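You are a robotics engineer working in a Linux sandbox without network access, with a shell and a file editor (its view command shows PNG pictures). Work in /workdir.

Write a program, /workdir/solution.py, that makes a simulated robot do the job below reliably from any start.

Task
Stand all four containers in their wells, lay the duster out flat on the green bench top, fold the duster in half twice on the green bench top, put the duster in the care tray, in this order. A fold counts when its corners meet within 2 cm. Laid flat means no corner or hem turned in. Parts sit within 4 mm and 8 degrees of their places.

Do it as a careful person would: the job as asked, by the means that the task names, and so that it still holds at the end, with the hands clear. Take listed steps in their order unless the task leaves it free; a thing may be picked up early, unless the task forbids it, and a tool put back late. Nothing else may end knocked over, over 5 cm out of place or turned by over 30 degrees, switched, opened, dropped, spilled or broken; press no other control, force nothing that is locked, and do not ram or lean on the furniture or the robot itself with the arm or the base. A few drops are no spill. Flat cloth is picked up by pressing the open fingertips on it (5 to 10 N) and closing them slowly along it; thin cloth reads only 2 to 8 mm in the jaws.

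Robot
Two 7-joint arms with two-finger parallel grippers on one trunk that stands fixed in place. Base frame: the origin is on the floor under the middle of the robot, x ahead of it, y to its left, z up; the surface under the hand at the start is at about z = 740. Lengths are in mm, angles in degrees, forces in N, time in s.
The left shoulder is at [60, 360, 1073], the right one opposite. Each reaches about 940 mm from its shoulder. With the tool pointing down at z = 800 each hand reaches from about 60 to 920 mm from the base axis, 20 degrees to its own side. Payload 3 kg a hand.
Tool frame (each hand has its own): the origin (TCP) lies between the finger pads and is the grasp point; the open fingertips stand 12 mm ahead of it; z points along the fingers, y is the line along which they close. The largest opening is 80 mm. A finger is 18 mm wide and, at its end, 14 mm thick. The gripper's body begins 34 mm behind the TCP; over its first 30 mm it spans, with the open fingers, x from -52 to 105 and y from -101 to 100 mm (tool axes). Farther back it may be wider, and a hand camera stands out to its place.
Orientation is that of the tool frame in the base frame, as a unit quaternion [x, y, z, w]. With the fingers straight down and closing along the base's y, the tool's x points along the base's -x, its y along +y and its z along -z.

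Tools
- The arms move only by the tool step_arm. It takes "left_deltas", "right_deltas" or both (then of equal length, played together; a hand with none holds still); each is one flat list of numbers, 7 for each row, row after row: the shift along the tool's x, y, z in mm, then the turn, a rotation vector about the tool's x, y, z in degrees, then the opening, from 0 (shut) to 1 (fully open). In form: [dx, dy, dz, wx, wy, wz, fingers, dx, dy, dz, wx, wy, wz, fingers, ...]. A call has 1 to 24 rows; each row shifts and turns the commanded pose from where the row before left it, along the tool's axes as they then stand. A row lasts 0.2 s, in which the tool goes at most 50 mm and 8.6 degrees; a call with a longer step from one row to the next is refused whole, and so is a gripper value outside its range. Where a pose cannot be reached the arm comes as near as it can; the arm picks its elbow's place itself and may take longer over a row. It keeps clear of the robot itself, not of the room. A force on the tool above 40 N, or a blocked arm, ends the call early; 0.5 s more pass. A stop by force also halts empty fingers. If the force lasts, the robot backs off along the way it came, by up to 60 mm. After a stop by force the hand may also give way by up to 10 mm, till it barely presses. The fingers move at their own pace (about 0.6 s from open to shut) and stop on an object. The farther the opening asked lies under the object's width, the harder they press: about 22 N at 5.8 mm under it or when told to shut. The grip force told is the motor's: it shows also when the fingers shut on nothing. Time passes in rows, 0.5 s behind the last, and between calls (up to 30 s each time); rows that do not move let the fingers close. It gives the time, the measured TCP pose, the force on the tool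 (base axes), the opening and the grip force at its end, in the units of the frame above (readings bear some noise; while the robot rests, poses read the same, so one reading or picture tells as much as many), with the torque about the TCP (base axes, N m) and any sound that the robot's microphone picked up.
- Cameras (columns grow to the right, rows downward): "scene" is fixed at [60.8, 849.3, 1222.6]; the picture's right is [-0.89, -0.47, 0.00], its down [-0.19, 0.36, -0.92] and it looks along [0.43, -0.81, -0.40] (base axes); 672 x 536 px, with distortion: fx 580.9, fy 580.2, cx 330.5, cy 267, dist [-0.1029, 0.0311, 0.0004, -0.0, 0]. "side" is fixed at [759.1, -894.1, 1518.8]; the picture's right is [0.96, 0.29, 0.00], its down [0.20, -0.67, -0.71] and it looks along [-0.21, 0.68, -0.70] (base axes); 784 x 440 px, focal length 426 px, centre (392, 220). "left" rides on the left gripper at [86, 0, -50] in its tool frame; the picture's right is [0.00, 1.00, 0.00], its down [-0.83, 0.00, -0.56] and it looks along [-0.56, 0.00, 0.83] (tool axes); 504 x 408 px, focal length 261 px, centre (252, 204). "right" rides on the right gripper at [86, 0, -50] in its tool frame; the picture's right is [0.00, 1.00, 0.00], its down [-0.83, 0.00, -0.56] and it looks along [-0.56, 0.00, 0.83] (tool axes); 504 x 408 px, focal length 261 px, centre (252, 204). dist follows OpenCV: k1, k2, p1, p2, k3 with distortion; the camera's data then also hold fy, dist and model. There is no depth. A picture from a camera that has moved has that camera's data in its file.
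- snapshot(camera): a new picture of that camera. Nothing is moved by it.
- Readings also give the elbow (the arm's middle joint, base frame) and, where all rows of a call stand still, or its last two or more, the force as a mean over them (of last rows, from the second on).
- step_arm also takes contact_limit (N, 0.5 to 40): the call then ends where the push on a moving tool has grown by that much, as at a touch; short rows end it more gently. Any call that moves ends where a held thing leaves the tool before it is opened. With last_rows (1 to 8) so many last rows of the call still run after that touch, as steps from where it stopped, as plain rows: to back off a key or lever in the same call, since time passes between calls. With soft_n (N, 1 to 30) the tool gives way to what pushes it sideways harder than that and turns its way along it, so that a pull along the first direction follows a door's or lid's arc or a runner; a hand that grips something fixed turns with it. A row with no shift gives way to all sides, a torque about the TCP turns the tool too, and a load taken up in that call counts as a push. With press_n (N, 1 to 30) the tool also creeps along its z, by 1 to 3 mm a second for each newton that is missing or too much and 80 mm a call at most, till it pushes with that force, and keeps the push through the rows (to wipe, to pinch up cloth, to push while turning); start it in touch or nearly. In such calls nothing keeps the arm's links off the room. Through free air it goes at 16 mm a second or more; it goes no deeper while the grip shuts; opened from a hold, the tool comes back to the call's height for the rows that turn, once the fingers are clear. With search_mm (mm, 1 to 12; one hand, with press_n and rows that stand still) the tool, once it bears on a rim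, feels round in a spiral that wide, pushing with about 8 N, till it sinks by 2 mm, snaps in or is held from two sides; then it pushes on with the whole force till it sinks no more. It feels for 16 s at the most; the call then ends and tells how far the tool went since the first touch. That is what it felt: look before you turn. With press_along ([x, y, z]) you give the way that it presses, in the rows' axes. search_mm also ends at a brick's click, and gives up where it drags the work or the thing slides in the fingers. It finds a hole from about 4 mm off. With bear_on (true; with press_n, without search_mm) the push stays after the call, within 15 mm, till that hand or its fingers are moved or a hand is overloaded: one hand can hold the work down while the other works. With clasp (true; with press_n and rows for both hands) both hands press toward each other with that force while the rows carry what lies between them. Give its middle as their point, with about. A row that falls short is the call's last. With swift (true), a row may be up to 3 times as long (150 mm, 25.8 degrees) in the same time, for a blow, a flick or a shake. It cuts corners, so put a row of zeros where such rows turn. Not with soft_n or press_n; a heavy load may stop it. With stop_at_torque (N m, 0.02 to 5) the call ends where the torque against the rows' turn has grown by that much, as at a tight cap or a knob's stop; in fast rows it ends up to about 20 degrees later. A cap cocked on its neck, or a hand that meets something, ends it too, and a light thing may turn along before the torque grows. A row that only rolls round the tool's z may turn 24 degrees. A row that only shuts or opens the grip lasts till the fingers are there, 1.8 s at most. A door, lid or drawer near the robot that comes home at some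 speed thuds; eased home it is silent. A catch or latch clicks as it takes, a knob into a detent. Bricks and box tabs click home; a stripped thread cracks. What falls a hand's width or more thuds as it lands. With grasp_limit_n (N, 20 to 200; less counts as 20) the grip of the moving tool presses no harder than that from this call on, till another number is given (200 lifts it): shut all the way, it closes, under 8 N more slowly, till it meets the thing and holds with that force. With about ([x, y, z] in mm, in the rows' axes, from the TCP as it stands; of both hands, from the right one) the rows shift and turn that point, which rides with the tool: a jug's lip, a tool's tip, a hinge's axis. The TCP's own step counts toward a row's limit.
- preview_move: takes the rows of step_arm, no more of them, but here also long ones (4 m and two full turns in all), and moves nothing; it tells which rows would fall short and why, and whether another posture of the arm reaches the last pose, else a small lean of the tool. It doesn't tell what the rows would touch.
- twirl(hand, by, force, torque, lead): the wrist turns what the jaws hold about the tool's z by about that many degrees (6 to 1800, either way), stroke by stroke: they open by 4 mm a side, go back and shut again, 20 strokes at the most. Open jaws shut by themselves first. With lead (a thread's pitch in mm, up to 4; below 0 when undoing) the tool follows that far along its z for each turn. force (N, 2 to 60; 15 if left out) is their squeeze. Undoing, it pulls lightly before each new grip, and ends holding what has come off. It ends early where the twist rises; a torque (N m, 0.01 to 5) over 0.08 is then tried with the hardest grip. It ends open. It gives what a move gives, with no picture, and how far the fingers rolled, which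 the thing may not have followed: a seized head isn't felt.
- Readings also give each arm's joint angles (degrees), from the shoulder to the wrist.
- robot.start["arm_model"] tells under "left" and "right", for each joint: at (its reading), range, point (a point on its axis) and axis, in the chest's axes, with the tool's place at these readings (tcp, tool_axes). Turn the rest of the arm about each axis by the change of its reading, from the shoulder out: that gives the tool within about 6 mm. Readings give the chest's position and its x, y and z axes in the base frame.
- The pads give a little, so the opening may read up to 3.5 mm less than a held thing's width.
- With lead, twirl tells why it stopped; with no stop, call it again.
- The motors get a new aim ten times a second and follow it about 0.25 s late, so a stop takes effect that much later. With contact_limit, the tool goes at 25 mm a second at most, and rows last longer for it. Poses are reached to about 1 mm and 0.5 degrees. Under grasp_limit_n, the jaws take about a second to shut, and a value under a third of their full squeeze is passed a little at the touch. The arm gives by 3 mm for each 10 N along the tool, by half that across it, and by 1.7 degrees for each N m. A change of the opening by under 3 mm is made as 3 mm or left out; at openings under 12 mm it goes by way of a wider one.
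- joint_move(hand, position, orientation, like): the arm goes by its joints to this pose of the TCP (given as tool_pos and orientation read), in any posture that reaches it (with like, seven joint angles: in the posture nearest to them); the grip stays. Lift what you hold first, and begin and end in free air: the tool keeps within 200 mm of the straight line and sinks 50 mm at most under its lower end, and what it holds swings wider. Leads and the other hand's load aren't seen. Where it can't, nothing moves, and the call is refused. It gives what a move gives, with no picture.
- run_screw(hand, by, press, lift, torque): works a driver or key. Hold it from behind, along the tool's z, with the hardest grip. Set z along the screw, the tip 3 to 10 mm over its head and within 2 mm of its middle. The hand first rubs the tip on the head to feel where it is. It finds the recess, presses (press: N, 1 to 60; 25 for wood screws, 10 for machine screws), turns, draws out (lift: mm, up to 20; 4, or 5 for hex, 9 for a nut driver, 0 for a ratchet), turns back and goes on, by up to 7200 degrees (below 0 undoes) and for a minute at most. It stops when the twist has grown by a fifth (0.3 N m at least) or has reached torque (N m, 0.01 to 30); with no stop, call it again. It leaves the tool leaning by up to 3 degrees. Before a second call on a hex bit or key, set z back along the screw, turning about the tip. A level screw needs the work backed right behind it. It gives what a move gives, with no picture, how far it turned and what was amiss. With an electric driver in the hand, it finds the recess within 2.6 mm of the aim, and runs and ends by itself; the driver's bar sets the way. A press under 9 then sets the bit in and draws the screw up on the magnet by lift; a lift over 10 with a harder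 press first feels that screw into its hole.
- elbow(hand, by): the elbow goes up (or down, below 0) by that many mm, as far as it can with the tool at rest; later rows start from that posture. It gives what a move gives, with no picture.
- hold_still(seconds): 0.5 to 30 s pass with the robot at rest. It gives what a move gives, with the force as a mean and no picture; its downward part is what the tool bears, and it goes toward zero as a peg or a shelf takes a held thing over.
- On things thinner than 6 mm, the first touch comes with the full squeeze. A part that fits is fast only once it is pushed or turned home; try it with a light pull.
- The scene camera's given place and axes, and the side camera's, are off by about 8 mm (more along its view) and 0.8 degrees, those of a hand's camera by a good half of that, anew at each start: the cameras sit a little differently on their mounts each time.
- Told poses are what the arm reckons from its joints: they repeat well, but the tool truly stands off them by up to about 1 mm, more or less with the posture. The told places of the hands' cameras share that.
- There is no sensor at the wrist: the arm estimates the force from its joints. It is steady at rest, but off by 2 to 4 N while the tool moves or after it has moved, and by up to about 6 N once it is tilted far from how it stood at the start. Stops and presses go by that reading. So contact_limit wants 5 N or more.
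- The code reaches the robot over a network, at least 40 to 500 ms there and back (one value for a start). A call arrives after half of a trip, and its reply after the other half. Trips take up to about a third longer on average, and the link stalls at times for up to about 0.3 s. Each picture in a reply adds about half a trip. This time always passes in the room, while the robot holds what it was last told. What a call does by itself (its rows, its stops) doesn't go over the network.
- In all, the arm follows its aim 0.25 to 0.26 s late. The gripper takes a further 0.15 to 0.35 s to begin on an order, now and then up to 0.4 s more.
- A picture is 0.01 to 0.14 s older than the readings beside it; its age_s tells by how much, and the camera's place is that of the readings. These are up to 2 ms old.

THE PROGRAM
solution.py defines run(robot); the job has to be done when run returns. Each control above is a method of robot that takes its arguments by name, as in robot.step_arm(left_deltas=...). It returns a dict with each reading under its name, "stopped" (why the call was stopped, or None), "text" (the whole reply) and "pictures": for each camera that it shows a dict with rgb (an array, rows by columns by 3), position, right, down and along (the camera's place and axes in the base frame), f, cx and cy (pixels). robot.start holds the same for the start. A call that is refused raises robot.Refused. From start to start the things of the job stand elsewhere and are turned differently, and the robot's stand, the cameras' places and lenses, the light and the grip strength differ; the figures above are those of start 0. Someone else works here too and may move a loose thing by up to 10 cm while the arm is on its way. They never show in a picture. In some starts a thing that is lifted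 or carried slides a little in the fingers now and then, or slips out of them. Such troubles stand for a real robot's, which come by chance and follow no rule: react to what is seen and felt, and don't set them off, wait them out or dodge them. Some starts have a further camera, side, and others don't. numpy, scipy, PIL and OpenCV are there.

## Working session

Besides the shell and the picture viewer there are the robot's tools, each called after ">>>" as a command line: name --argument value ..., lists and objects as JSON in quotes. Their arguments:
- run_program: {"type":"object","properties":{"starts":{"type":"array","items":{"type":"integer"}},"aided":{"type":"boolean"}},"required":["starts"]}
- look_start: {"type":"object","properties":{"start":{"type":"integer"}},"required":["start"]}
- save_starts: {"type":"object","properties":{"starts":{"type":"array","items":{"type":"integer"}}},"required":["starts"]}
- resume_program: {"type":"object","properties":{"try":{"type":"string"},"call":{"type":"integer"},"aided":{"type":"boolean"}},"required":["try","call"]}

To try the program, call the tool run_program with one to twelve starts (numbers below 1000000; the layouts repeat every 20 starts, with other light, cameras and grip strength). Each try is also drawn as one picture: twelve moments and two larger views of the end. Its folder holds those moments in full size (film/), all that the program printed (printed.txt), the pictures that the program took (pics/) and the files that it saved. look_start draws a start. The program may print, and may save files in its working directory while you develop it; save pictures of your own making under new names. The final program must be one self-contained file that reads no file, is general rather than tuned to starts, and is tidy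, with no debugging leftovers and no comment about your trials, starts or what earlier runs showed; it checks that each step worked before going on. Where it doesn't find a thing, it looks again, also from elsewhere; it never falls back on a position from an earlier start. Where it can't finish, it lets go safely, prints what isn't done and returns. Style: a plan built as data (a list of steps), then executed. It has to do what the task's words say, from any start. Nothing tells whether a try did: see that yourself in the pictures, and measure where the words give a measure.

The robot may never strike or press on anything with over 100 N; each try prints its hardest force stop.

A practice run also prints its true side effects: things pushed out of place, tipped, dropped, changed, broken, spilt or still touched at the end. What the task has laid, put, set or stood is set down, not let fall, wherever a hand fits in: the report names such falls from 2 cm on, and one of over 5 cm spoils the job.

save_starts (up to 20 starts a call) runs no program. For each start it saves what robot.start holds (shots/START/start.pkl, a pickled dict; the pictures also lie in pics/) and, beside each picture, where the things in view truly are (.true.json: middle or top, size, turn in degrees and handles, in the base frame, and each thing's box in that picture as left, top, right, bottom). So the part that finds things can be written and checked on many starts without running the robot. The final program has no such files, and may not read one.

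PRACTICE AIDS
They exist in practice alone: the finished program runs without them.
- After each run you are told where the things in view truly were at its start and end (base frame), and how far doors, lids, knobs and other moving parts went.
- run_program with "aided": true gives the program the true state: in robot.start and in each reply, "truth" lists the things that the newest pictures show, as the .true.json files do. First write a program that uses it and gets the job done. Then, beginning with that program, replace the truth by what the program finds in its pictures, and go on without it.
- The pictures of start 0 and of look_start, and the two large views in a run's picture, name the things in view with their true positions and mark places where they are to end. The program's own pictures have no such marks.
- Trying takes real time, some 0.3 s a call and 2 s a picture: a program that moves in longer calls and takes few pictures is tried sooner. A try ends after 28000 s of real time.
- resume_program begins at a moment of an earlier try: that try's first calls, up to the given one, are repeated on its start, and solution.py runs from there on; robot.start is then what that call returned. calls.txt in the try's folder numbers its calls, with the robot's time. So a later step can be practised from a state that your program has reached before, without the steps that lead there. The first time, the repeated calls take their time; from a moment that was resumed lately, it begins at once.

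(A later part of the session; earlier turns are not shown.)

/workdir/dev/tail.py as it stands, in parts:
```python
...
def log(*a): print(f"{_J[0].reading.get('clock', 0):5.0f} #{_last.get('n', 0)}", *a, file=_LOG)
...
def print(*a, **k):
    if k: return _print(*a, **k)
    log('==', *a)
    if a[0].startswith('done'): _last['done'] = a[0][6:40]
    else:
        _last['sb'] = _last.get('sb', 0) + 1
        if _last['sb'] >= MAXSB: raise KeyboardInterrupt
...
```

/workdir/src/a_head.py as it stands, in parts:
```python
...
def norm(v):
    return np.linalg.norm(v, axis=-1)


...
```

```bash
cd /workdir; cat dev/tail.py dev/seq.py dev/folds.py dev/pick.py dev/wax.py | head -260; python3 dev/folds.py 078 080 085; python3 dev/seq.py 085
```

```text
# ================================================================ DEV TAIL
import os, json, time, traceback, pickle, sys
from PIL import Image
np.set_printoptions(precision=1, suppress=True, linewidth=220)
_LOG = open("log.txt", "a", buffering=1); _J = [None]; _T = {}; _T0 = time.time(); _last = {}
FULL = {'wax stick': 'wax stick', 'grease tub': 'grease tub', 'polish pot': 'metal polish pot', 'oil bottle': 'light oil bottle'}
def log(*a): print(f"{_J[0].reading.get('clock', 0):5.0f} #{_last.get('n', 0)}", *a, file=_LOG)
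def _wrap(owner, name, after=None, before=None):
    f = owner[name] if isinstance(owner, dict) else getattr(owner, name)
    def g(*a, **k):
        if before: before(*a, **k)
        r = f(*a, **k)
        if after:
            try: after(r, *a, **k)
            except Exception as e: log("logerr", name, repr(e))
        return r
    owner.__setitem__(name, g) if isinstance(owner, dict) else setattr(owner, name, g)
G = globals()
def _call(r, job, tool, **k):
    _last['n'] = _last.get('n', 0) + 1
    for t in r.get('truth') or []: _T[t['name'] + ('_top' if 'top' in t else '')] = t
    if r.get('stopped') and 'as much as was asked' not in r['stopped']: log('  STOP', r['stopped'][:110], job.place('left'), job.place('right'))
    if tool == 'snapshot':
        p = dict(r['pictures'][k['camera']]); Image.fromarray(p.pop('rgb')).save(f"s{_last['n']:03d}.png")
        pickle.dump((p, k['camera'], job.mounts, job.tints, r.get('truth')), open(f"s{_last['n']:03d}.pkl", 'wb'))
    if tool in ('joint_move', 'elbow'): log('  ', tool, k['hand'], r[k['hand'] + '_joint angles'], job.place(k['hand']))
    if 'out of reach' in r.get('text', ''): log('  REACH', [l[:170] for l in r['text'].split('\n') if 'out of reach' in l], *[f"{job.place(h).round()} q {np.round(job.reading[h + '_joint angles']).astype(int)}" for h in HANDS])
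    if r.get('sound'): log('  sound', r['sound'])
    if time.time() - _T0 > LIMIT: raise KeyboardInterrupt
_wrap(Arms, 'call', _call)
_wrap(Job, '__init__', lambda r, job, robot: _J.__setitem__(0, job))
def dtruth():
    d = _T.get('duster')
    if not d: return ''
    C = np.array(d['own_corners']); s = norm(C - np.roll(C, -1, 0))
    return f"T {' '.join('(%d,%d,%d)' % tuple(c) for c in C - [0, 0, 740])} sides {s.round()} max {norm(C[:, None] - C).max():.0f} open {d['lies_open']} top {d['top_z'] - 740:.0f}"
_n = [0]
def plan_picture(view, cloth, tag):
    c = (cloth.outline.min(0) + cloth.outline.max(0)) / 2
    X, Y = np.meshgrid(c[0] + np.arange(220, -220, -1.), c[1] + np.arange(220, -220, -1.), indexing='ij')
    uv = view.project(at(np.stack([X, Y], -1), 742)).astype(np.float32)
    im = cv2.remap(view.rgb, uv[..., 0] - .5, uv[..., 1] - .5, cv2.INTER_LINEAR).clip(0, 255).astype(np.uint8)
    px = lambda q: (int(round(c[1] + 220 - q[1])), int(round(c[0] + 220 - q[0])))
    for k in cloth.corners(): cv2.circle(im, px(cloth.outline[k]), 6, (0, 0, 255), 1)
    if 'duster' in _T:
        for i, q in enumerate(_T['duster']['own_corners']): cv2.circle(im, px(q), 2, (255, 0, 0), -1)
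    _n[0] += 1; cv2.putText(im, f"{_n[0]} {tag} t{_J[0].reading['clock']:.0f}", (4, 434), 0, .6, (255, 255, 255), 1)
    Image.fromarray(im).save(f"d{_n[0]:02d}.png")
def _cloth(r, cloth, view, z=742):
    tag = [f.name for f in traceback.extract_stack() if f.name not in ('g', '_cloth', '__init__', 'see_duster')][-1]
    plan_picture(view, cloth, tag); b = cloth.box(0)
    pickle.dump(cloth.outline, open(f"o{_n[0]:02d}.pkl", "wb"))
    log(f"cloth {_n[0]} {tag} whole {int(cloth.whole)} area {cloth.area / 316 ** 2:.2f} L {b.lengths} W {b.widths} ang {b.angle:.1f} stray {b.stray:.1f} blunt {b.blunt:.1f} hems {len(cloth.hems())} near {b.corners[[0, 3], 0] - _J[0].front}", dtruth())
_wrap(Cloth, '__init__', _cloth)
def _survey(job):
    log('survey front %.1f end %.1f wall %.1f' % (job.front, job.end, job.wall), 'tray', job.tray.middle, round(job.tray.angle, 2), 'T', _T.get('care tray', {}).get('centre'), 'mounts', *[m.round(2).tolist() for m in job.mounts.values()])
def _sight(r, job, view, c):
    t = _T.get(FULL[c.name], {})
    if r: log(f"  sight {c.name} {r.foot} {'' if r.stands else 'LYING %.0f' % heading(r.axis)} {r.match:.2f} T {t.get('centre')} {t.get('tilt') or ''}")
    else: log('  sight', c.name, 'none', t.get('centre'))
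_wrap(G, 'sight', _sight)
_wrap(G, 'pick_up', lambda r, job, g, c, s: log('  picked w', job.width(g.hand)), lambda job, g, c, s: log('pick', c.name, g.hand, g.pose.place, 'yaw %.0f' % yaw_of(g.hand, g.pose.attitude), 'lean %.0f' % np.degrees(np.arccos(min(1,-g.pose.attitude.apply(UP)[2]))), g.stands, 'merit %.0f' % g.merit))
_wrap(G, 'set_down', lambda r, job, h, c, p: log('  set down', p.place, 'yaw %.0f' % yaw_of(h, p.attitude)))
def _held(r, job, view, c, seat):
    t = _T.get(FULL[c.name], {})
    log('  held seat', seat, 'foot-tcp', r - job.place('right'), 'mid', r + UP * c.height / 2, 'T', t.get('centre'), t.get('tilt'), 'well', job.well(c), 'lift %.1f' % job.tray.lift, 'share %.2f' % _last['share'])
_wrap(G, 'held_foot', _held)
_wrap(G, 'fit_tray', lambda r, *a: _last.__setitem__('share', r[1]))
_wrap(Arms, 'touch', lambda r, job, h, s, f=6: log('  touch', r, job.place(h), job.reading[h + '_contact_force']))
_wrap(G, 'stands_in_well', lambda r, job, v, c: log('  in well', c.name, r, _T.get(FULL[c.name], {}).get('centre'), _T.get(FULL[c.name], {}).get('tilt'), 'tray', _T.get('care tray', {}).get('centre')))
_wrap(G, 'pinch', lambda r, job, s: log('  pinched', [job.width(h) for h in s]), lambda job, s: log('pinch', {h: (q.round().tolist(), round(heading(r))) for h, (q, r) in s.items()}))
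_wrap(G, 'lay', None, lambda job, way, span, *a: log('lay', way, 'span %.0f' % span, rel((job.place('left') + job.place('right')) / 2)))
def rel(p):
    d = _T.get('duster'); return str((np.array(d['own_corners']) - p).round().astype(int).tolist()).replace(' ', '') if d else None
_wrap(G, 'see_hanging', lambda r, job, h: log('hang', h, 'L %.0f' % (job.place(h) - lowest(r))[2], 'tip', lowest(r) - job.place(h), 'wid', [np.ptp(layer(r, lowest(r)[2] + k), axis=0)[:2].astype(int).tolist() for k in (60, 70, 80)], rel(job.place(h))))
_wrap(G, 'take_in_air', lambda r, job, h, spot: log('  air', h, r, job.width(h), rel(spot), 'q', np.round(job.reading[h + '_joint angles']).astype(int)))
_wrap(G, 'scoop', lambda r, job, hs, t: log('  scooped', [job.width(h) for h in hs]))
_wrap(G, 'slide', None, lambda job, c, *r: log('slide', c[0], '->', c[-1]))
_wrap(G, 'silhouette', lambda r, job, h: log('  sil yaw %.0f' % yaw_of(h, job.pose(h).attitude), [int(np.ptp(layer(r, lowest(r)[2] + k)[:, 0])) for k in (30, 50, 75)], rel(job.place(h))))
_print = print
def print(*a, **k):
    if k: return _print(*a, **k)
    log('==', *a)
    if a[0].startswith('done'): _last['done'] = a[0][6:40]
    else:
        _last['sb'] = _last.get('sb', 0) + 1
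        if _last['sb'] >= MAXSB: raise KeyboardInterrupt
def _state(job):
    with open('state.pkl', 'ab') as f: pickle.dump((_last['n'], {k: getattr(job, k) for k in ('mounts', 'tints', 'front', 'end', 'wall', 'duster_at', 'packet_angle')}, (job.tray.middle, job.tray.angle), len(job.stowed)), f)
for _i, _s in enumerate(PLAN):
    def _do(job, f=_s.do, i=_i):
        f(job)
        if i == 0: _survey(job)
        _state(job)
    object.__setattr__(_s, 'do', _do)
def resume(folder, done):
    """begin after so many finished steps of that try"""
    with open(f'/workdir/runs/{folder}/state.pkl', 'rb') as f: st = [pickle.load(f) for _ in range(done)][-1]
    def setup(r, job, robot):
        vars(job).update(st[1]); job.tray = Tray(*st[2]); job.stowed = list(CONTAINERS[:st[3]]); _last['n'] = st[0]
    _wrap(Job, '__init__', setup)
    done_first = [True]
    for s in PLAN[:done]:
        def skip(job, f=s.do, k=[0]):
            k[0] += 1
            if k[0] > 1: f(job)
        object.__setattr__(s, 'do', skip)
_run = run
def run(robot):
    try: _run(robot)
    except KeyboardInterrupt: _print('TIME')
    except Exception: log(traceback.format_exc()); _print(traceback.format_exc()[-100:])
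    _print(f"last done: {_last.get('done')}; setbacks {_last.get('sb', 0)}; end {_J[0].reading['clock']:.0f}s real {time.time() - _T0:.0f}s cpu {time.process_time():.0f}")
LIMIT = 3000; MAXSB = 8
_move = Arms.move
def _mv(job, ways, *a, **k):
    try: _move(job, ways, *a, **k)
    except Setback as e:
        if 'short' in str(e): log('  SHORT', job.reading['text'][:900].replace('\n', ' | '))
        raise
Arms.move = _mv
def load_state(job, folder, done):
    with open(f'/workdir/runs/{folder}/state.pkl', 'rb') as f: st = [pickle.load(f) for _ in range(done)][-1]
    vars(job).update(st[1]); job.tray = Tray(*st[2]); job.stowed = list(CONTAINERS[:st[3]])
def st(job, tag=''):
    log(tag, *[f"{h[0]} {job.place(h).round(1)} F {job.reading[h + '_contact_force']} w {job.width(h)} q {np.round(job.reading[h + '_joint angles']).astype(int)}" for h in HANDS])
def _tr(c):
    t = _T.get(FULL[c.name], {}); return f"T {t.get('centre')} tilt {t.get('tilt')}"
_wrap(G, 'inspect', lambda r, job, c, s: log(f"  inspect {c.name} mid {r.middle(c)} axis {r.axis.round(2).tolist()} m {r.match:.2f}", _tr(c)))
_wrap(G, 'find_again', lambda r, v, c, s: log(f"  again {c.name} mid {r.middle(c)} m {r.match:.2f} was {s.match:.2f}", _tr(c)))
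_wrap(G, 'draw_clear', lambda r, job, c, s: log('  drawn clear', job.place('right'), job.place('left')))
import sys,re,glob
for d in sorted(glob.glob(f'/workdir/runs/{sys.argv[1]}_start*'),key=lambda d:int(d.split('start')[-1])):
    t=open(d+'/log.txt').read(); t=t[t.rfind('done: stand the oil'):] if 'done: stand the oil' in t else ''
    o=[]
    for l in t.split('\n'):
        if m:=re.search(r'cloth (\d+) (\w+) .*area ([\d.]+).* hems (\d+).*max (\d+)',l): o.append(f"{m[2][:2]}{m[1]}[{m[5] if m[2]=='trail' else m[3].lstrip('0')}{'h' if int(m[4]) else ''}]")
        elif m:=re.search(r'(pinched|scooped|caught) \[(.*)\]',l): o.append(m[1][0]+m[2].replace(' ',''))
        elif m:=re.search(r'hang \w+ L (\d+)',l): o.append('H'+m[1])
        elif m:=re.search(r'air \w+ (\w+) ([-\d.]+)',l): o.append('a'+(m[2] if m[1]=='True' else 'X'))
        elif m:=re.search(r'lay (-?1)',l): o.append('L')
        elif 'setback' in l: o.append('!'+('short' if 'short' in l else 'miss' if 'between' in l else 'left' if 'left the' in l else l.split(': ')[1][-14:].replace(' ','_')))
        elif 'done:' in l and 'stand' not in l: o.append('DONE')
    print(d.split('start')[-1]+':',' '.join(o))
import sys,re,glob,numpy as np
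for r in sys.argv[1:]:
  for d in sorted(glob.glob(f'/workdir/runs/{r}_start*'),key=lambda d:int(d.split('start')[-1])):
    try: t=open(d+'/log.txt').read()
    except FileNotFoundError: continue
    last=None
    for m in re.finditer(r'cloth (\d+) (see_strip|see_packet) .* L (\[.*?\]) W (\[.*?\]) ang ([-\d.]+) stray ([\d.]+) blunt ([\d.]+).* T (\(.*\)) sides',t):
        C=np.array([[int(v) for v in c.split(',')] for c in re.findall(r'\((.*?)\)',m[8])]); key=C[:,:2].round(-1).tolist()
        if last is not None and abs(C-last).max()<3: continue
        last=C; D=np.linalg.norm(C[:,None]-C,axis=-1); D2=np.linalg.norm(C[:,None,:2]-C[:,:2],axis=-1)
        if m[2]=='see_strip':
            P=[(i,j) for i in range(4) for j in range(i) if D[i,j]<100]; s=' '.join(f"{(C[i]-C[j]).tolist()}" for i,j in P)
        else: s=f"spread {D.max():.0f}/{D2.max():.0f} {(C-[*C[:,:2].mean(0).round(),0]).astype(int).tolist()}"
        print(d[14:].replace('_start',':'),m[1],m[2][4:],m[3],m[4],'st',m[6],'bl',m[7],s.replace(', ',','))
import sys,glob
from PIL import Image, ImageDraw
# pick.py ncols size run:start:n,n,n ...
n,S=int(sys.argv[1]),int(sys.argv[2]); ims=[]
for a in sys.argv[3:]:
    r,s,ks=a.split(':')
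    for k in ks.split(','):
        f=f'/workdir/runs/{int(r):03d}_start{s}/'+(f'd{int(k):02d}.png' if k[0].isdigit() else k+'.png')
        im=Image.open(glob.glob(f)[0]).convert('RGB'); im=im.resize((S*im.width//im.height,S),Image.LANCZOS); ImageDraw.Draw(im).text((3,3),f'{s}:{k}',fill=(255,0,0)); ims.append(im)
rows=[ims[i:i+n] for i in range(0,len(ims),n)]
M=Image.new('RGB',(max(sum(i.width for i in r) for r in rows),S*len(rows)))
for y,r in enumerate(rows):
    x=0
    for im in r: M.paste(im,(x,y*S)); x+=im.width
M.save('/workdir/dev/v.png')
import pickle,sys,glob,re
from PIL import Image
src=''.join(open(f).read() for f in sorted(glob.glob('/workdir/src/[a-z]_*.py'))); exec(src)
def load(f):
    p,h,m,t,tr=pickle.load(open(f+'.pkl','rb')); p=dict(p,rgb=np.array(Image.open(f+'.png').convert('RGB'))); return View(p,m[h],t[h]),tr
def unwrap(view,seen,c):
    angles=np.radians(np.arange(-70,70.1,1.2)); hs=np.arange(41,21,-.25)
    to=view.place-seen.foot; to=unit(to-seen.axis*(to@seen.axis)); right=np.cross(seen.axis,to)
    P=seen.foot+hs[:,None,None]*seen.axis+c.radius*(np.cos(angles)[:,None]*to+np.sin(angles)[:,None]*right)
    return view.sample(view.rgb,view.project(P))
if __name__=='__main__':
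    ims=[]
    for f in ['071_start0/s102','071_start0/s116','071_start0/s137','071_start0/s175','071_start0/s051','071_start0/s157','071_start0/s068','071_start0/s032']:
        v,tr=load('/workdir/runs/'+f); s=find_container(v,CONTAINERS[0],748 if f[-3:] in('175','068') else 740)
        ims.append(cv2.resize(unwrap(v,s,CONTAINERS[0]).clip(0,255).astype(np.uint8),None,fx=4,fy=4,interpolation=cv2.INTER_LINEAR))
    Image.fromarray(np.vstack([np.hstack(ims[:4]),np.hstack(ims[4:])])).save('/workdir/dev/v.png'); print(ims[0].shape)
078:0 9 strip [158.5 159.4] [319.  315.6] st 3.2 bl 6.0 [4,2,2] [-1,-1,-1]
078:0 11 strip [317.5 319.5] [157.9 158.5] st 3.3 bl 5.8 [2,-5,2] [-2,1,-1]
078:0 14 packet [158.6 158.6] [161.4 158.1] st 1.1 bl 3.1 spread 9/8 [[-5,2,5],[1,-4,4],[3,0,2],[1,2,1]]
078:0 16 packet [162.8 156. ] [158.5 159.7] st 2.5 bl 5.2 spread 10/8 [[-2,-5,0],[3,1,1],[-1,3,-3],[-1,2,-7]]
078:0 17 packet [154.  159.4] [162.3 160.2] st 1.5 bl 6.4 spread 10/9 [[5,-4,13],[-1,1,12],[-3,1,11],[-1,1,9]]
078:1 6 strip [158.5 158.3] [320.1 313.8] st 2.7 bl 5.1 [-1,-4,-1] [5,-4,-4]
078:1 8 strip [312.6 317.4] [157.8 157.9] st 2.4 bl 4.9 [-4,2,-1] [-4,-5,-6]
078:1 11 packet [157.9 161.6] [160.7 158.8] st 1.7 bl 5.8 spread 10/9 [[3,-1,3],[1,3,2],[-3,4,1],[0,-5,5]]
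078:1 13 packet [157.6 159.9] [163.6 159.4] st 2.5 bl 7.7 spread 10/9 [[1,3,3],[-3,1,2],[-4,-3,1],[5,0,5]]
078:1 14 packet [162.  157.7] [157.7 159.6] st 1.6 bl 5.3 spread 8/8 [[-5,0,11],[1,-3,11],[3,0,9],[-1,2,13]]
078:4 13 strip [159.6 157.8] [317.4 317.9] st 3.1 bl 5.8 [-1,-4,-2] [-2,3,-5]
078:4 15 strip [317.8 318. ] [159.7 157.7] st 4.3 bl 8.0 [-4,1,-3] [3,1,-4]
078:4 18 packet [148.8 142. ] [163.4 157.8] st 3.4 bl 5.6 spread 65/61 [[23,5,7],[-19,-5,25],[-33,-7,21],[27,6,1]]
078:5 10 strip [158.8 158.7] [321.7 318.6] st 1.8 bl 3.4 [-2,4,3] [0,4,3]
078:5 12 strip [320.  318.9] [157.9 158.2] st 2.0 bl 2.9 [3,1,3] [0,0,13]
078:5 15 packet [160.8 160. ] [163.1 158.8] st 11.1 bl 13.3 spread 47/46 [[-22,13,10],[-1,-3,1],[3,-2,3],[19,-8,17]]
078:6 6 strip [158.  158.6] [318.6 316.6] st 2.0 bl 4.2 [0,-3,-3] [2,2,0]
< truncated lines 209-273 >
... 1.3 bl 4.9 spread 11/10 [[6,-2,5],[0,-4,8],[-3,3,1],[-3,3,4]]
080:25 14 packet [158.8 157.7] [164.5 157.6] st 1.8 bl 4.8 spread 13/12 [[1,7,5],[3,1,7],[-3,-2,-4],[-3,-4,3]]
080:25 15 packet [161.1 155.8] [158.  161.4] st 1.3 bl 4.2 spread 12/11 [[-7,1,12],[0,2,19],[4,-1,9],[3,-2,12]]
080:28 8 strip [159.6 158.5] [320.  315.4] st 2.7 bl 4.1 [-2,0,1] [-2,-2,2]
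080:28 10 strip [316.9 319.9] [159.  158.3] st 2.5 bl 4.1 [0,2,1] [-1,2,2]
080:28 13 packet [156.6 162.1] [160.2 157.3] st 1.4 bl 3.9 spread 11/11 [[-1,2,1],[-1,-3,8],[6,-2,6],[-3,4,3]]
080:28 16 packet [160.3 154.7] [162.2 159.1] st 2.1 bl 3.5 spread 16/9 [[1,-1,-10],[2,0,5],[1,6,4],[-2,-3,-7]]
080:28 17 packet [161.8 157.2] [158.1 159. ] st 1.3 bl 4.6 spread 11/10 [[3,-1,9],[0,2,15],[-7,2,13],[2,-2,11]]
080:31 11 strip [158.3 158.8] [320.  316.9] st 2.0 bl 3.0 [-2,3,2] [-1,1,2]
080:31 13 strip [318.2 319.3] [157.8 158.5] st 2.0 bl 2.7 [2,2,2] [1,1,6]
080:31 16 packet [158.5 163.8] [160.4 158.7] st 1.3 bl 3.7 spread 19/10 [[-2,-5,19],[-3,2,1],[-1,5,3],[5,0,3]]
080:31 19 packet [159.9 158.1] [164.9 159.4] st 1.8 bl 3.6 spread 22/10 [[6,-2,19],[-1,-2,-2],[-4,0,-1],[0,6,2]]
080:31 20 packet [161.4 157.1] [158.3 158.9] st 1.1 bl 3.6 spread 9/9 [[1,2,14],[4,0,9],[1,-3,11],[-5,-1,11]]
080:33 8 strip [159.2 158.7] [320.  315.8] st 2.4 bl 3.4 [1,-5,3] [1,0,-5]
080:33 10 strip [315.9 317.4] [158.6 158.3] st 2.7 bl 3.3 [-6,-1,3] [2,-1,-4]
080:33 13 packet [159.5 157.4] [159.2 159.1] st 2.2 bl 4.5 spread 10/9 [[3,2,1],[-1,1,3],[2,-2,3],[-4,-3,6]]
080:33 16 packet [161.2 157.6] [158.8 158.9] st 3.2 bl 4.3 spread 13/10 [[-2,4,-5],[-1,-1,-1],[2,2,0],[2,-5,4]]
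080:33 17 packet [154.6 157.3] [158.6 159.7] st 1.9 bl 2.9 spread 9/8 [[-2,0,9],[0,-1,11],[-3,0,12],[5,0,15]]
080:35 9 strip [158.7 159.9] [322.1 314.3] st 3.5 bl 5.7 [-1,-5,-2] [-2,5,2]
080:35 11 strip [318.2 322.3] [157.9 158.2] st 3.0 bl 4.5 [-5,1,-2] [4,1,6]
080:35 14 packet [157.7 162.2] [161.4 157.7] st 1.2 bl 5.1 spread 7/6 [[2,0,3],[-3,1,1],[-1,-1,6],[3,1,4]]
080:35 17 packet [161.5 157.1] [161.7 159.2] st 1.4 bl 4.4 spread 7/6 [[0,3,-1],[0,-3,-2],[1,-2,4],[-1,3,1]]
080:35 18 packet [159.2 156.5] [159.6 159.6] st 1.7 bl 4.9 spread 8/8 [[-3,1,11],[3,2,9],[3,0,14],[-4,-1,12]]
080:36 6 strip [159.8 157.5] [320.7 316.9] st 2.3 bl 3.7 [-2,-2,2] [0,-4,2]
080:36 8 strip [318.2 321.7] [159.6 157.1] st 3.3 bl 4.2 [-2,1,1] [-4,0,2]
080:36 11 packet [156.9 163.8] [161.9 155.3] st 2.5 bl 4.6 spread 18/18 [[-5,2,1],[3,-3,5],[9,-2,3],[-9,2,3]]
080:36 14 packet [161.1 156. ] [162.6 158.8] st 2.5 bl 5.9 spread 19/19 [[-3,-4,1],[3,3,5],[3,10,3],[-3,-8,3]]
080:36 15 packet [162.2 158.4] [156.7 161.6] st 1.8 bl 5.1 spread 16/16 [[7,1,9],[-3,0,13],[-9,-1,10],[7,-2,11]]
080:37 5 strip [159.  158.3] [317.4 319. ] st 1.8 bl 3.3 [-1,-1,-2] [1,-1,-1]
080:37 7 strip [322.3 316.3] [158.7 158.3] st 3.7 bl 4.2 [-2,1,-2] [-1,-2,-2]
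080:37 10 packet [155.6 161.6] [161.1 157.4] st 2.7 bl 4.6 spread 9/7 [[3,-2,4],[-1,2,2],[-2,3,1],[0,-3,7]]
080:37 13 packet [160.5 158. ] [162.5 157.8] st 2.3 bl 5.0 spread 9/8 [[3,3,3],[-2,0,2],[-3,-2,0],[3,0,6]]
080:37 14 packet [158.5 157.1] [158.  160.6] st 1.1 bl 4.3 spread 7/7 [[-4,1,11],[1,-1,11],[3,0,9],[0,-1,15]]
080:38 11 strip [159.3 157.8] [316.8 318.7] st 3.0 bl 4.6 [-1,0,-7] [-2,-3,2]
080:38 13 strip [321.  317.8] [158.5 157. ] st 2.4 bl 3.6 [1,2,-7] [-3,2,2]
080:38 26 strip [159.4 157.9] [317.5 318.2] st 3.1 bl 4.7 [-1,-4,2] [-1,-3,-2]
080:38 28 strip [321.8 318.9] [159.2 157.4] st 2.6 bl 5.1 [-4,2,2] [-2,1,-2]
080:38 31 packet [157.2 162. ] [159.4 158.6] st 2.6 bl 6.0 spread 9/8 [[0,2,1],[-3,3,2],[3,-3,4],[-2,-4,6]]
080:38 34 packet [160.8 157.9] [161.9 157.9] st 2.5 bl 5.3 spread 9/9 [[-2,2,1],[-4,-1,3],[4,3,4],[2,-2,6]]
080:38 35 packet [161.9 155.4] [160.9 159.1] st 2.4 bl 4.7 spread 16/7 [[1,1,-12],[-4,-2,-3],[1,3,3],[0,-2,4]]
080:38 36 packet [154.2 156.1] [157.6 160.1] st 2.8 bl 6.5 spread 8/8 [[0,0,9],[3,-2,10],[-4,1,12],[2,1,14]]
080:39 9 strip [158.2 159.5] [318.2 316. ] st 2.1 bl 3.6 [-1,-1,4] [-1,2,1]
080:39 11 strip [316.9 319. ] [157.6 159.6] st 2.3 bl 4.1 [-1,1,4] [3,1,1]
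080:39 14 packet [155.9 157.7] [160.7 157.9] st 2.6 bl 3.3 spread 8/6 [[-4,0,6],[2,0,1],[1,2,2],[2,0,4]]
080:39 17 packet [163.6 155.1] [157.3 158. ] st 2.6 bl 6.4 spread 8/6 [[0,-4,4],[0,2,-2],[-1,2,0],[0,2,2]]
080:39 18 packet [153.1 157.7] [158.3 161.8] st 0.9 bl 4.1 spread 6/5 [[3,1,14],[0,2,9],[0,0,11],[-2,-1,12]]
085:61 8 strip [159.2 157.3] [317.4 315.1] st 3.2 bl 4.3 [0,-2,-5] [2,-4,-1]
085:61 10 strip [318.7 316.1] [158.2 157.1] st 2.4 bl 4.1 [-2,-1,-5] [-2,-2,-7]
085:61 13 packet [154.1 161.9] [162.8 154. ] st 2.4 bl 4.2 spread 21/21 [[11,3,1],[-8,1,3],[-10,0,1],[5,-4,6]]
085:61 16 packet [162.3 154.4] [165.  156.3] st 3.0 bl 6.5 spread 20/20 [[1,11,1],[-2,-7,2],[-2,-9,0],[4,4,5]]
085:61 17 packet [162.1 155.4] [155.  163.9] st 6.8 bl 8.5 spread 21/21 [[-12,-1,9],[7,-1,11],[9,3,9],[-3,0,14]]
085:61 23 strip [156.1 159.9] [316.8 318.2] st 1.8 bl 4.2 [0,4,2] [-3,2,1]
085:61 25 strip [317.6 316.1] [156.1 159.6] st 1.7 bl 4.0 [4,0,2] [3,3,1]
085:61 28 packet [156.5 163.2] [160.4 158. ] st 1.2 bl 2.5 spread 10/10 [[-2,-5,6],[-3,2,1],[1,1,3],[5,2,5]]
085:61 31 packet [159.1 158. ] [163.4 158. ] st 1.1 bl 2.2 spread 12/11 [[5,-4,7],[-2,-3,0],[-1,1,2],[-2,5,4]]
085:61 32 packet [157.8 158.2] [158.4 160.1] st 1.7 bl 4.4 spread 9/9 [[3,3,14],[2,1,9],[0,0,11],[-4,-2,12]]
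085:63 5 strip [158.8 159.3] [319.6 314.4] st 2.6 bl 4.4 [-1,1,1] [-1,2,3]
085:63 7 strip [316. 321.] [158.3 158.6] st 2.5 bl 4.5 [1,1,2] [2,1,2]
085:63 10 packet [157.7 163.7] [161.  159.9] st 1.9 bl 4.5 spread 8/4 [[-2,0,1],[-2,0,9],[2,0,8],[1,1,4]]
085:63 13 packet [159.1 161. ] [163.4 159. ] st 2.6 bl 4.8 spread 7/4 [[0,-2,1],[0,-2,8],[0,2,7],[-1,0,4]]
085:63 14 packet [158.5 158.9] [165.8 159. ] st 1.3 bl 5.1 spread 10/10 [[3,5,9],[1,-4,13],[-4,-2,12],[-1,2,11]]
085:64 5 strip [159.4 157. ] [318.5 314.2] st 2.3 bl 3.9 [-2,2,1] [-1,1,2]
085:64 7 strip [315.8 317.9] [158.6 157.2] st 3.1 bl 4.4 [2,1,3] [1,1,2]
085:64 10 packet [154.9 161. ] [160.7 158.2] st 1.7 bl 3.9 spread 8/6 [[0,1,1],[-2,-2,8],[2,-1,4],[2,2,3]]
085:64 13 packet [160.2 156.8] [161.4 155.9] st 1.7 bl 4.0 spread 9/6 [[0,0,-1],[2,-3,7],[2,1,3],[-2,1,1]]
085:64 14 packet [156.4 156.7] [158.6 161.2] st 1.7 bl 4.5 spread 8/7 [[2,2,9],[3,-1,15],[-4,-1,12],[-1,-1,11]]
085:66 15 strip [157.4 158.5] [324.9 317.8] st 3.2 bl 6.4 [0,-8,2] [-3,4,-5]
085:66 17 strip [320.6 325.6] [156.8 158.1] st 3.9 bl 5.5 [-8,0,2] [4,3,-5]
085:66 20 packet [156.2 167. ] [158.4 163.8] st 2.4 bl 6.5 spread 19/19 [[5,-2,1],[-3,-1,2],[8,2,3],[-11,3,7]]
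085:66 23 packet [159.8 163.7] [167.7 158.1] st 3.2 bl 6.8 spread 20/20 [[3,6,1],[1,-2,2],[0,8,3],[-5,-11,7]]
085:66 24 packet [160.2 164.7] [166.9 157.6] st 3.3 bl 6.5 spread 20/20 [[3,6,0],[2,-2,2],[0,8,2],[-3,-12,5]]
085:66 25 packet [160.7 156.1] [166.2 158.8] st 5.3 bl 9.0 spread 22/22 [[-4,3,9],[1,1,10],[-8,0,10],[13,-5,15]]
085:70 17 strip [158.7 159.6] [322.5 314.2] st 2.9 bl 4.7 [-1,3,2] [3,6,11]
085:70 19 strip [317.6 320.9] [157.2 158.3] st 1.8 bl 4.3 [4,2,2] [3,-2,22]
085:70 22 packet [152.5 165.3] [161.6 160.1] st 6.8 bl 12.2 spread 29/24 [[-3,-6,23],[-7,4,1],[-6,7,3],[16,-3,1]]
085:70 25 packet [160.2 160.4] [166.8 156.7] st 4.5 bl 11.7 spread 23/23 [[1,2,11],[-3,-8,1],[-5,-6,3],[8,12,1]]
085:70 26 packet [159.6 160.1] [166.1 156.2] st 3.7 bl 12.7 spread 22/21 [[0,2,10],[-2,-8,-2],[-5,-6,0],[8,11,-4]]
085:70 27 packet [168.6 154.8] [158.1 160.4] st 2.1 bl 6.7 spread 19/19 [[-2,0,19],[7,1,9],[5,-1,11],[-12,2,9]]
085:72 6 strip [158.8 158.9] [316.3 318.7] st 2.0 bl 3.7 [-3,1,1] [1,-1,2]
085:72 8 strip [321.1 317.7] [158.3 158.5] st 2.5 bl 4.2 [2,2,1] [-1,-1,2]
085:72 11 packet [158.8 161.5] [162.5 157.8] st 2.0 bl 2.5 spread 14/14 [[-6,1,1],[3,-3,6],[8,1,3],[-6,-1,3]]
085:72 14 packet [164.1 157.1] [162.7 159.2] st 2.1 bl 3.4 spread 15/15 [[-2,-5,1],[3,2,5],[2,9,3],[-1,-6,3]]
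085:72 15 packet [163.2 158.3] [162.4 159.4] st 3.2 bl 3.3 spread 15/15 [[-2,-5,1],[2,2,6],[0,9,3],[-1,-6,2]]
085:72 16 packet [161.3 158.9] [159.2 162.4] st 2.4 bl 6.0 spread 15/15 [[6,1,9],[-3,0,15],[-8,-1,11],[7,0,11]]
085:73 5 strip [158.5 159.2] [320.5 313.3] st 2.7 bl 4.1 [1,-1,-3] [-2,3,2]
085:73 7 strip [317.3 321.4] [158.  158.4] st 2.9 bl 4.4 [1,-2,-8] [3,2,2]
085:73 10 packet [155.5 163.8] [160.3 160.2] st 2.2 bl 4.3 spread 12/10 [[4,1,4],[-6,0,11],[0,-1,1],[3,1,3]]
085:73 13 packet [162.8 159.1] [163.7 156.8] st 3.7 bl 6.5 spread 13/10 [[-1,4,4],[1,-6,11],[2,0,1],[-1,3,2]]
085:73 14 packet [154.7 157.8] [163.2 160.7] st 1.3 bl 5.0 spread 10/8 [[-3,-2,12],[4,-1,18],[3,4,9],[-2,0,11]]
085:75 14 strip [158.9 159.1] [317.9 316.9] st 2.7 bl 4.8 [0,3,2] [-1,-1,-1]
085:75 16 strip [318.5 320.4] [156.8 158.6] st 3.0 bl 4.1 [3,0,3] [-1,2,-2]
085:75 19 packet [159.9 160.2] [160.1 159. ] st 1.5 bl 4.5 spread 16/16 [[-8,2,5],[-4,0,4],[7,-2,2],[6,0,1]]
085:75 22 packet [161.  158.7] [160.9 159.6] st 3.3 bl 4.7 spread 17/16 [[-2,-9,3],[0,-5,3],[2,7,1],[0,6,-1]]
085:75 23 packet [157.6 155.6] [162.6 159.8] st 1.6 bl 8.7 spread 15/15 [[7,-3,13],[6,-1,12],[-7,2,11],[-5,2,9]]
085:77 5 strip [158.  157.8] [320.6 313.9] st 3.1 bl 4.8 [1,7,1] [1,-3,-3]
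085:77 7 strip [316.1 321.5] [157.5 156.4] st 2.7 bl 4.0 [8,-1,1] [-1,0,-10]
085:77 10 packet [156.3 166. ] [158.5 161.9] st 0.9 bl 3.5 spread 12/11 [[-6,-1,1],[2,-2,2],[5,2,4],[-1,1,8]]
085:77 13 packet [158.  162.4] [166.6 157.8] st 2.4 bl 3.6 spread 12/11 [[1,-6,1],[1,2,2],[-2,5,4],[-2,-2,8]]
085:77 14 packet [160.  159.3] [164.2 157.9] st 1.0 bl 5.5 spread 13/13 [[6,5,9],[-3,2,10],[-4,-3,11],[2,-3,16]]
085:79 5 strip [157.6 158.9] [320.1 313.2] st 3.1 bl 5.0 [0,6,1] [1,-3,-3]
085:79 7 strip [313.8 319.1] [157.2 158.5] st 2.7 bl 5.1 [6,0,1] [-3,-1,-6]
085:79 10 packet [156.9 163. ] [161.8 157.9] st 1.6 bl 3.4 spread 16/15 [[3,1,1],[9,1,3],[-6,1,4],[-6,-1,7]]
085:79 13 packet [160.4 157.6] [163.2 157.9] st 1.7 bl 4.4 spread 16/15 [[0,3,1],[0,9,3],[-1,-6,4],[1,-6,7]]
085:79 14 packet [158.  158.9] [161.4 159.5] st 2.1 bl 5.8 spread 15/15 [[-2,3,9],[-9,0,11],[5,-1,12],[6,0,14]]
61: fl1[.27] p2.8 H310 a2.2 H384 H384 aX H385 a2.4 L fl2[.52h] p2.8,4.0 L fl3[.52h] p2.8,4.2 L fl4[.51h] p4.0 H333 a1.8 H362 H351 a2.8 L fl5[.56h] p2.8,2.8 L fl6[.97h] DONE fo7[.98h] p2.8,2.8 se8[.50h] DONE se9[.50h] se10[.50h] s2.8,2.6 fo11[.26] fo12[.38] se13[.25] DONE se14[.25] se15[.25] se16[.25] s6.0 se17[.25] !folded_in_four fl18[.26] p2.0 H265 a1.8 H367 H387 aX H388 aX H388 a2.4 L fl19[.61h] p2.8,2.8 L fl20[.94h] p2.8,2.8 L fl21[.98h] DONE fo22[.98h] p2.8,2.8 se23[.50h] DONE se24[.50h] se25[.50h] s3.8,3.2 fo26[.28] fo27[.31] se28[.25] DONE se29[.25] se30[.25] se31[.26] s6.0 se32[.25] DONE DONE
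63: fl1[.21] p4.8 H316 a2.0 H365 H353 a2.0 L fl2[.64h] p3.1,3.1 L fl3[.99h] DONE fo4[.99h] p3.1,3.1 se5[.50h] DONE se6[.50h] se7[.50h] s3.1,2.7 fo8[.41] fo9[.23] se10[.26] DONE se11[.26] se12[.26] se13[.26] s5.8 se14[.26] DONE DONE
64: fl1[.23] p3.0 H329 a2.0 H355 H366 aX H365 a2.5 L fl2[.59h] p2.8,3.0 L fl3[.98h] DONE fo4[.98h] p3.0,3.0 se5[.50h] DONE se6[.50h] se7[.50h] s2.8,2.5 fo8[.30] fo9[.29] se10[.25] DONE se11[.25] se12[.25] se13[.25] s5.8 se14[.25] DONE DONE
66: fl1[.24] p4.6 H193 a2.3 H371 H371 a1.9 L fl2[.49h] p3.0 H369 a2.3 H384 H371 a2.7 L fl3[.57h] p3.0,3.4 L fl4[.63h] fl5[.64h] p3.0,2.7 L fl6[.98h] p3.0,3.4 L fl7[.86h] fl8[.86h] fl9[.87h] p3.0,3.0 L fl10[.93h] fl11[.97h] p3.0,3.0 L fl12[.98h] p3.0,3.0 L fl13[.98h] DONE fo14[.98h] p3.0,2.7 se15[.51h] DONE se16[.51h] se17[.51h] s3.0,3.0 fo18[.42] fo19[.29] se20[.26] DONE se21[.26] se22[.26] se23[.26] se24[.26] s6.8 se25[.26] DONE DONE
70: fl1[.23] p5.0 H200 a2.1 H354 H355 a2.1 L fl2[.66h] p2.9,2.7 L fl3[.92h] p2.7,2.7 L fl4[.92h] p2.7,2.7 L fl5[.93h] p2.9,2.9 L fl6[.92h] p2.5,2.7 L fl7[.92h] p2.5,2.5 L fl8[.92h] p2.7,2.5 L fl9[.91h] p2.7,2.9 L fl10[.90h] p4.2,2.5 L fl11[.90h] p3.1,2.7 L fl12[.91h] p2.7 H342 a1.9 H364 H372 aX H371 a2.5 L fl13[.58h] p2.9,2.9 L fl14[1.00h] fl15[1.00h] DONE fo16[1.00h] p2.9,2.7 se17[.51h] DONE se18[.51h] se19[.50h] s3.4,2.9 fo20[.28] fo21[.25] se22[.25] DONE se23[.25] se24[.25] se25[.26] se26[.26] s4.8 se27[.26] DONE DONE
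71: fl1[.26] p3.5 H314 a2.1 H373 H380 aX H375 a2.4 L fl2[.50h] p2.1 H367 a1.8 H358 H371 a2.8 L fl3[.31h] p2.8 H312 a2.1 H369 H372 aX H375 a2.4 L fl4[.63h] p2.8,2.8 L fl5[.86h] p3.1,3.1 L fl6[.84h] fl7[.86h] fl8[.86h] fl9[.86h] p2.4,3.1 L fl10[.97h] p2.8,3.1 L fl11[.97h] p3.1,3.1 L fl12[.95h] p3.1,2.4 L fl13[.95h] p2.4,3.1 L fl14[.90h] p3.1,3.1 L fl15[.88h] p2.8 H355 a2.1 H358 H357 a3.1 L fl16[.44h] p2.8 H358 a2.1 H369 H345 a2.8 L fl17[.58h] p2.8,3.1 L !l_not_lie_flat fl18[.83h] p13.6,2.4 L fl19[.75h] !miss fl20[.73h] p4.5,2.1 L fl21[.86h] p3.8,3.1 L fl22[.76h] p2.8,2.8 L fl23[.99h] p2.8,3.1 L fl24[.99h] fl25[1.00h] p2.4,2.8 L fl26[1.00h] fl27[1.00h] p3.1,3.1 L fl28[.99h] fl29[1.00h] p2.4,2.4 L
72: fl1[.26] p2.4 H338 a1.9 H362 H369 a1.9 L fl2[.74h] p2.9,2.9 L fl3[.87h] p2.7,2.7 L fl4[1.00h] DONE fo5[1.00h] p2.6,2.6 se6[.50h] DONE se7[.51h] se8[.51h] s2.7,2.6 fo9[.24] fo10[.37] se11[.26] DONE se12[.26] se13[.26] se14[.26] se15[.26] s6.1 se16[.26] DONE DONE
73: fl1[.23] p3.4 H328 a2.1 H363 H366 a1.9 L fl2[.66h] p2.9,2.7 L fl3[.99h] DONE fo4[.99h] p2.5,2.9 se5[.50h] DONE se6[.50h] se7[.50h] s2.7,2.9 fo8[.42] fo9[.23] se10[.26] DONE se11[.26] se12[.26] se13[.26] s6.3 se14[.25] DONE DONE
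75: fl2[.25] p2.9 H331 a2.0 H365 H372 aX H373 aX H372 a2.5 L fl3[.53h] p2.9,3.4 L fl4[.69h] p2.9,16.4 L fl5[.65h] fl6[.75h] p11.0,2.5 L fl7[.78h] fl8[.84h] fl9[.86h] fl10[.87h] p3.2,4.3 L fl11[.93h] fl12[.99h] DONE fo13[.99h] p2.9,2.9 se14[.51h] DONE se15[.51h] se16[.50h] s2.9,2.9 fo17[.28] fo18[.29] se19[.26] DONE se20[.26] se21[.26] se22[.26] s6.8 se23[.25] DONE DONE
77: fl1[.23] p7.8 H237 a2.6 H376 H364 a2.6 L fl2[.60h] p2.6,3.0 L fl3[.98h] DONE fo4[.98h] p3.0,2.6 se5[.50h] DONE se6[.50h] se7[.50h] s2.6,3.0 fo8[.43] fo9[.24] se10[.26] DONE se11[.26] se12[.26] se13[.26] s6.7 se14[.26] DONE DONE
78: fl1[.26] p12.9 H337 a2.0 H366 H377 aX H377 aX H374 a2.5 L fl2[.47] p11.3 H353 a2.1 H352 H367 aX H367 a2.5 L fl3[.49h] p4.4 H359 aX H357 H345 a2.3 L fl4[.46h] p3.6 H344 a2.0 H349 H343 aX H344 a2.7 L fl5[.50h] p4.5 H337 a2.0 H373 H359 aX H364 a2.7 L fl6[.55h] p2.9,2.6 L fl7[.93h] p2.9,3.2 L fl8[.94h] p3.0,3.1 L fl9[.93h] p3.0,3.0 L fl10[.94h] p3.1,2.6 L fl11[.93h] p3.0,2.9 L fl12[.93h] p3.1,3.0 L fl13[.93h] p2.7,2.9 L fl14[.93h] p3.2,2.9 L fl15[.93h] !l_not_lie_flat fl16[.94h] p3.1,2.9 L fl17[.94h] fl18[.94h] p2.7,3.2 L fl19[.94h] fl20[.94h] p3.1,3.0 L fl21[.91h] fl22[.94h] p3.0,3.1 L fl23[.94h] fl24[.94h] p3.6,2.6 L fl25[.93h] p3.0 H365 a2.0 H372 H357 aX H356 a2.5 L fl26[.51h] p4.0,3.0 L fl27[.79h] fl28[.83h] fl29[.83h] p2.9,2.9 L fl30[.88h] p3.1,3.0 L
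79: fl1[.23] p8.5 H182 a2.0 H309 a2.0 H289 a2.9 H249 a2.0 H284 a2.0 H362 H359 aX H362 a2.5 L fl2[.54h] p2.3,2.9 L fl3[.98h] DONE fo4[.98h] p3.1,2.9 se5[.50h] DONE se6[.50h] se7[.50h] s2.7,2.5 fo8[.28] fo9[.30] se10[.26] DONE se11[.25] se12[.25] se13[.26] s6.5 se14[.25] DONE DONE
```

```bash
cd /workdir; cat > dev/f2.py <<'E'
import sys,re,glob,numpy as np
np.set_printoptions(precision=1,suppress=True,linewidth=200)
for r in sys.argv[1:]:
  rows=[]
  for d in sorted(glob.glob(f'/workdir/runs/{r}_start*'),key=lambda d:int(d.split('start')[-1])):
    try: t=open(d+'/log.txt').read()
    except FileNotFoundError: continue
    xe=float(re.search(r'survey front ([\d.]+)',t)[1]) if 'survey front' in t else 0
    strip=None
    for m in re.finditer(r'cloth (\d+) (see_strip|see_packet|fold_again) .* L (\[.*?\]) W (\[.*?\]) ang ([-\d.]+) stray ([\d.inf]+) blunt ([\d.inf]+) hems \d+ near (\[.*?\]) T (\(.*\)) sides',t):
        C=np.array([[int(v) for v in c.split(',')] for c in re.findall(r'\((.*?)\)',m[9])])
        if m[2]=='see_strip': strip=C; near=m[8]; sL=m[3]
        elif m[2]=='fold_again': held=C
        elif strip is not None:
            o=np.argsort(strip[:,0]); top,bot=o[:2],o[2:]
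            off=C[top].mean(0)-C[bot].mean(0); rows.append(off)
            print(d[14:].replace('_start',':'),m[1],'xe %.0f'%xe,'near',near,sL,'top-bot',off,'bot moved',C[bot].mean(0)[:2]-strip[bot].mean(0)[:2],'L',m[3],'W',m[4],'ang',m[5],'spread %.0f'%np.linalg.norm(C[:,None]-C,axis=-1).max())
            strip=None
  R=np.array(rows); print(r,'median',np.median(R,0),'sd',R.std(0))
E
python3 dev/f2.py 078 080 085
```

```text
078:0 14 xe 390 near [-16.3 -18.2] [317.5 319.5] top-bot [-4. -2.  3.] bot moved [-6.   0.5] L [158.6 158.6] W [161.4 158.1] ang -1.1 spread 9
078:1 11 xe 440 near [-14.  -18.5] [312.6 317.4] top-bot [ 2.5 -6.5  2.5] bot moved [-14.   11.5] L [157.9 161.6] W [160.7 158.8] ang 0.6 spread 10
078:4 18 xe 391 near [-15.5 -18.8] [317.8 318. ] top-bot [-51.  -11.5  19. ] bot moved [-18.5  20. ] L [148.8 142. ] W [163.4 157.8] ang 5.6 spread 65
078:5 15 xe 338 near [-16.6 -15.4] [320.  318.9] top-bot [-2.5  5.  11.5] bot moved [-22.5   1. ] L [160.8 160. ] W [163.1 158.8] ang -1.6 spread 47
078:6 11 xe 290 near [-17.4 -17.6] [318.5 318.9] top-bot [-7.5 -2.5  4.5] bot moved [-3.  1.] L [158.9 160.7] W [160.9 157.3] ang -0.1 spread 11
078:7 11 xe 390 near [-16.7 -15.2] [319.2 316.3] top-bot [ 1.  -3.5  3. ] bot moved [-14.5   3.5] L [156.6 159.5] W [161.2 158.8] ang 2.5 spread 7
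078:9 12 xe 342 near [-17.6 -17.6] [317.  317.9] top-bot [ 0.5 -5.   5. ] bot moved [-1.5 -2.5] L [157.8 164.6] W [161.1 158.5] ang -4.6 spread 12
078:10 27 xe 491 near [-17.3 -19.8] [313.4 320.8] top-bot [-2.5 -5.   4.5] bot moved [-5.5  7.5] L [156.3 161.7] W [159.5 162.2] ang -2.7 spread 16
078:11 13 xe 239 near [-15.2 -19.7] [315.  316.5] top-bot [-2.  -4.5  5. ] bot moved [ 0.5 -1.5] L [157.5 159.2] W [159.4 158.3] ang -3.6 spread 10
078:11 27 xe 239 near [-17.8 -18.6] [319.5 317.5] top-bot [ 0.  -3.   3.5] bot moved [-10.5   9.5] L [154.5 163.4] W [160.  157.4] ang -1.1 spread 12
078:12 10 xe 290 near [-18.2 -19.5] [319.6 319. ] top-bot [ 1.5 -5.   4. ] bot moved [-5.5  3.5] L [154.4 165.5] W [160.2 157.9] ang -0.5 spread 9
078:14 11 xe 391 near [-15.9 -16.1] [316.7 316.7] top-bot [-2.  -3.5  2.5] bot moved [-9.  14.5] L [158.3 163.8] W [158.5 158.4] ang -2.1 spread 11
078:18 10 xe 290 near [-16.1 -18.7] [318.3 318.5] top-bot [-22.  -13.    8.5] bot moved [-21.   17.5] L [152.  165.3] W [161.5 155.7] ang 9.3 spread 82
078 median [-2.  -4.5  4.5] sd [14.1  4.2  4.5]
080:22 10 xe 440 near [-13.2 -19.6] [313.2 320.7] top-bot [ 9.  -3.5  3. ] bot moved [-16.5   6.5] L [159.6 161.1] W [160.1 157.3] ang 1.1 spread 14
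080:24 25 xe 391 near [-15.4 -19.1] [315.3 322.4] top-bot [ 4.  -1.5  3. ] bot moved [-9.5  9.5] L [156.4 167.9] W [159.7 158.6] ang -1.0 spread 12
080:25 11 xe 339 near [-17.6 -19.1] [318.3 316.7] top-bot [ 6. -6.  4.] bot moved [-15.   14.5] L [156.5 165.1] W [159.5 159.2] ang -4.4 spread 11
080:28 13 xe 441 near [-14.3 -16.1] [316.9 319.9] top-bot [ 4.5 -5.5  5. ] bot moved [-16.5  13. ] L [156.6 162.1] W [160.2 157.3] ang -1.3 spread 11
080:31 16 xe 240 near [-17.4 -18. ] [318.2 319.3] top-bot [ 3.5 -6.   9. ] bot moved [-9.  -1.5] L [158.5 163.8] W [160.4 158.7] ang -2.4 spread 19
080:33 13 xe 289 near [-15.8 -18.4] [315.9 317.4] top-bot [-2.  -4.   2.5] bot moved [-10.   2.] L [159.5 157.4] W [159.2 159.1] ang 0.7 spread 10
080:35 14 xe 291 near [-16.1 -20.3] [318.2 322.3] top-bot [ 1.5 -0.5  3. ] bot moved [-6.  9.] L [157.7 162.2] W [161.4 157.7] ang -4.0 spread 7
080:36 11 xe 341 near [-16.5 -20.5] [318.2 321.7] top-bot [13.  -4.5  2. ] bot moved [-23.  21.] L [156.9 163.8] W [161.9 155.3] ang 4.3 spread 18
080:37 10 xe 290 near [-18.1 -16.4] [322.3 316.3] top-bot [ 3. -5.  4.] bot moved [-14.5   3. ] L [155.6 161.6] W [161.1 157.4] ang 1.7 spread 9
080:38 31 xe 291 near [-16.9 -17.1] [321.8 318.9] top-bot [ 2.  -6.   3.5] bot moved [-11.5   3.5] L [157.2 162. ] W [159.4 158.6] ang 0.0 spread 9
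080:39 14 xe 390 near [-16.  -18.4] [316.9 319. ] top-bot [-2.5 -1.   3.5] bot moved [-11.    3.5] L [155.9 157.7] W [160.7 157.9] ang -1.0 spread 8
080 median [ 3.5 -4.5  3.5] sd [4.3 2.  1.8]
085:61 13 xe 441 near [-17.  -16.4] [318.7 316.1] top-bot [17.  -1.   1.5] bot moved [-28.  21.] L [154.1 161.9] W [162.8 154. ] ang 13.5 spread 21
085:61 28 xe 441 near [-17.6 -16.1] [317.6 316.1] top-bot [ 2.5 -3.   3.5] bot moved [-14.    5.5] L [156.5 163.2] W [160.4 158. ] ang 3.4 spread 10
085:63 10 xe 341 near [-14.9 -20.6] [316. 321.] top-bot [ 0.5 -0.5  6. ] bot moved [-8.5  9. ] L [157.7 163.7] W [161.  159.9] ang -3.0 spread 8
085:64 10 xe 390 near [-15.7 -18.6] [315.8 317.9] top-bot [-1. -3.  4.] bot moved [-8.5  6. ] L [154.9 161. ] W [160.7 158.2] ang -0.9 spread 8
085:66 20 xe 290 near [-15.9 -19. ] [320.6 325.6] top-bot [-2.5  4.   3.5] bot moved [-15.    7.5] L [156.2 167. ] W [158.4 163.8] ang 0.2 spread 19
085:70 22 xe 490 near [-14.6 -17.7] [317.6 320.9] top-bot [ 13. -10.  10.] bot moved [-32.5  34.5] L [152.5 165.3] W [161.6 160.1] ang 9.1 spread 29
085:72 11 xe 290 near [-18.1 -19. ] [321.1 317.7] top-bot [11.5 -1.   2.5] bot moved [-22.5  14.5] L [158.8 161.5] W [162.5 157.8] ang 7.9 spread 14
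085:73 10 xe 291 near [-16.3 -20.7] [317.3 321.4] top-bot [-2.5  0.5  5.5] bot moved [-3.  9.] L [155.5 163.8] W [160.3 160.2] ang -8.3 spread 12
085:75 19 xe 291 near [-16.  -20.1] [318.5 320.4] top-bot [-12.5   2.    3. ] bot moved [-4. -1.] L [159.9 160.2] W [160.1 159. ] ang 0.4 spread 16
085:77 10 xe 291 near [-14.8 -19.7] [316.1 321.5] top-bot [4.  3.  4.5] bot moved [-8.  8.] L [156.3 166. ] W [158.5 161.9] ang -3.8 spread 12
085:79 10 xe 390 near [-14.5 -16.6] [313.8 319.1] top-bot [-12.   -1.    3.5] bot moved [-3.  1.] L [156.9 163. ] W [161.8 157.9] ang -0.3 spread 16
085 median [ 0.5 -1.   3.5] sd [9.  3.6 2.2]
```

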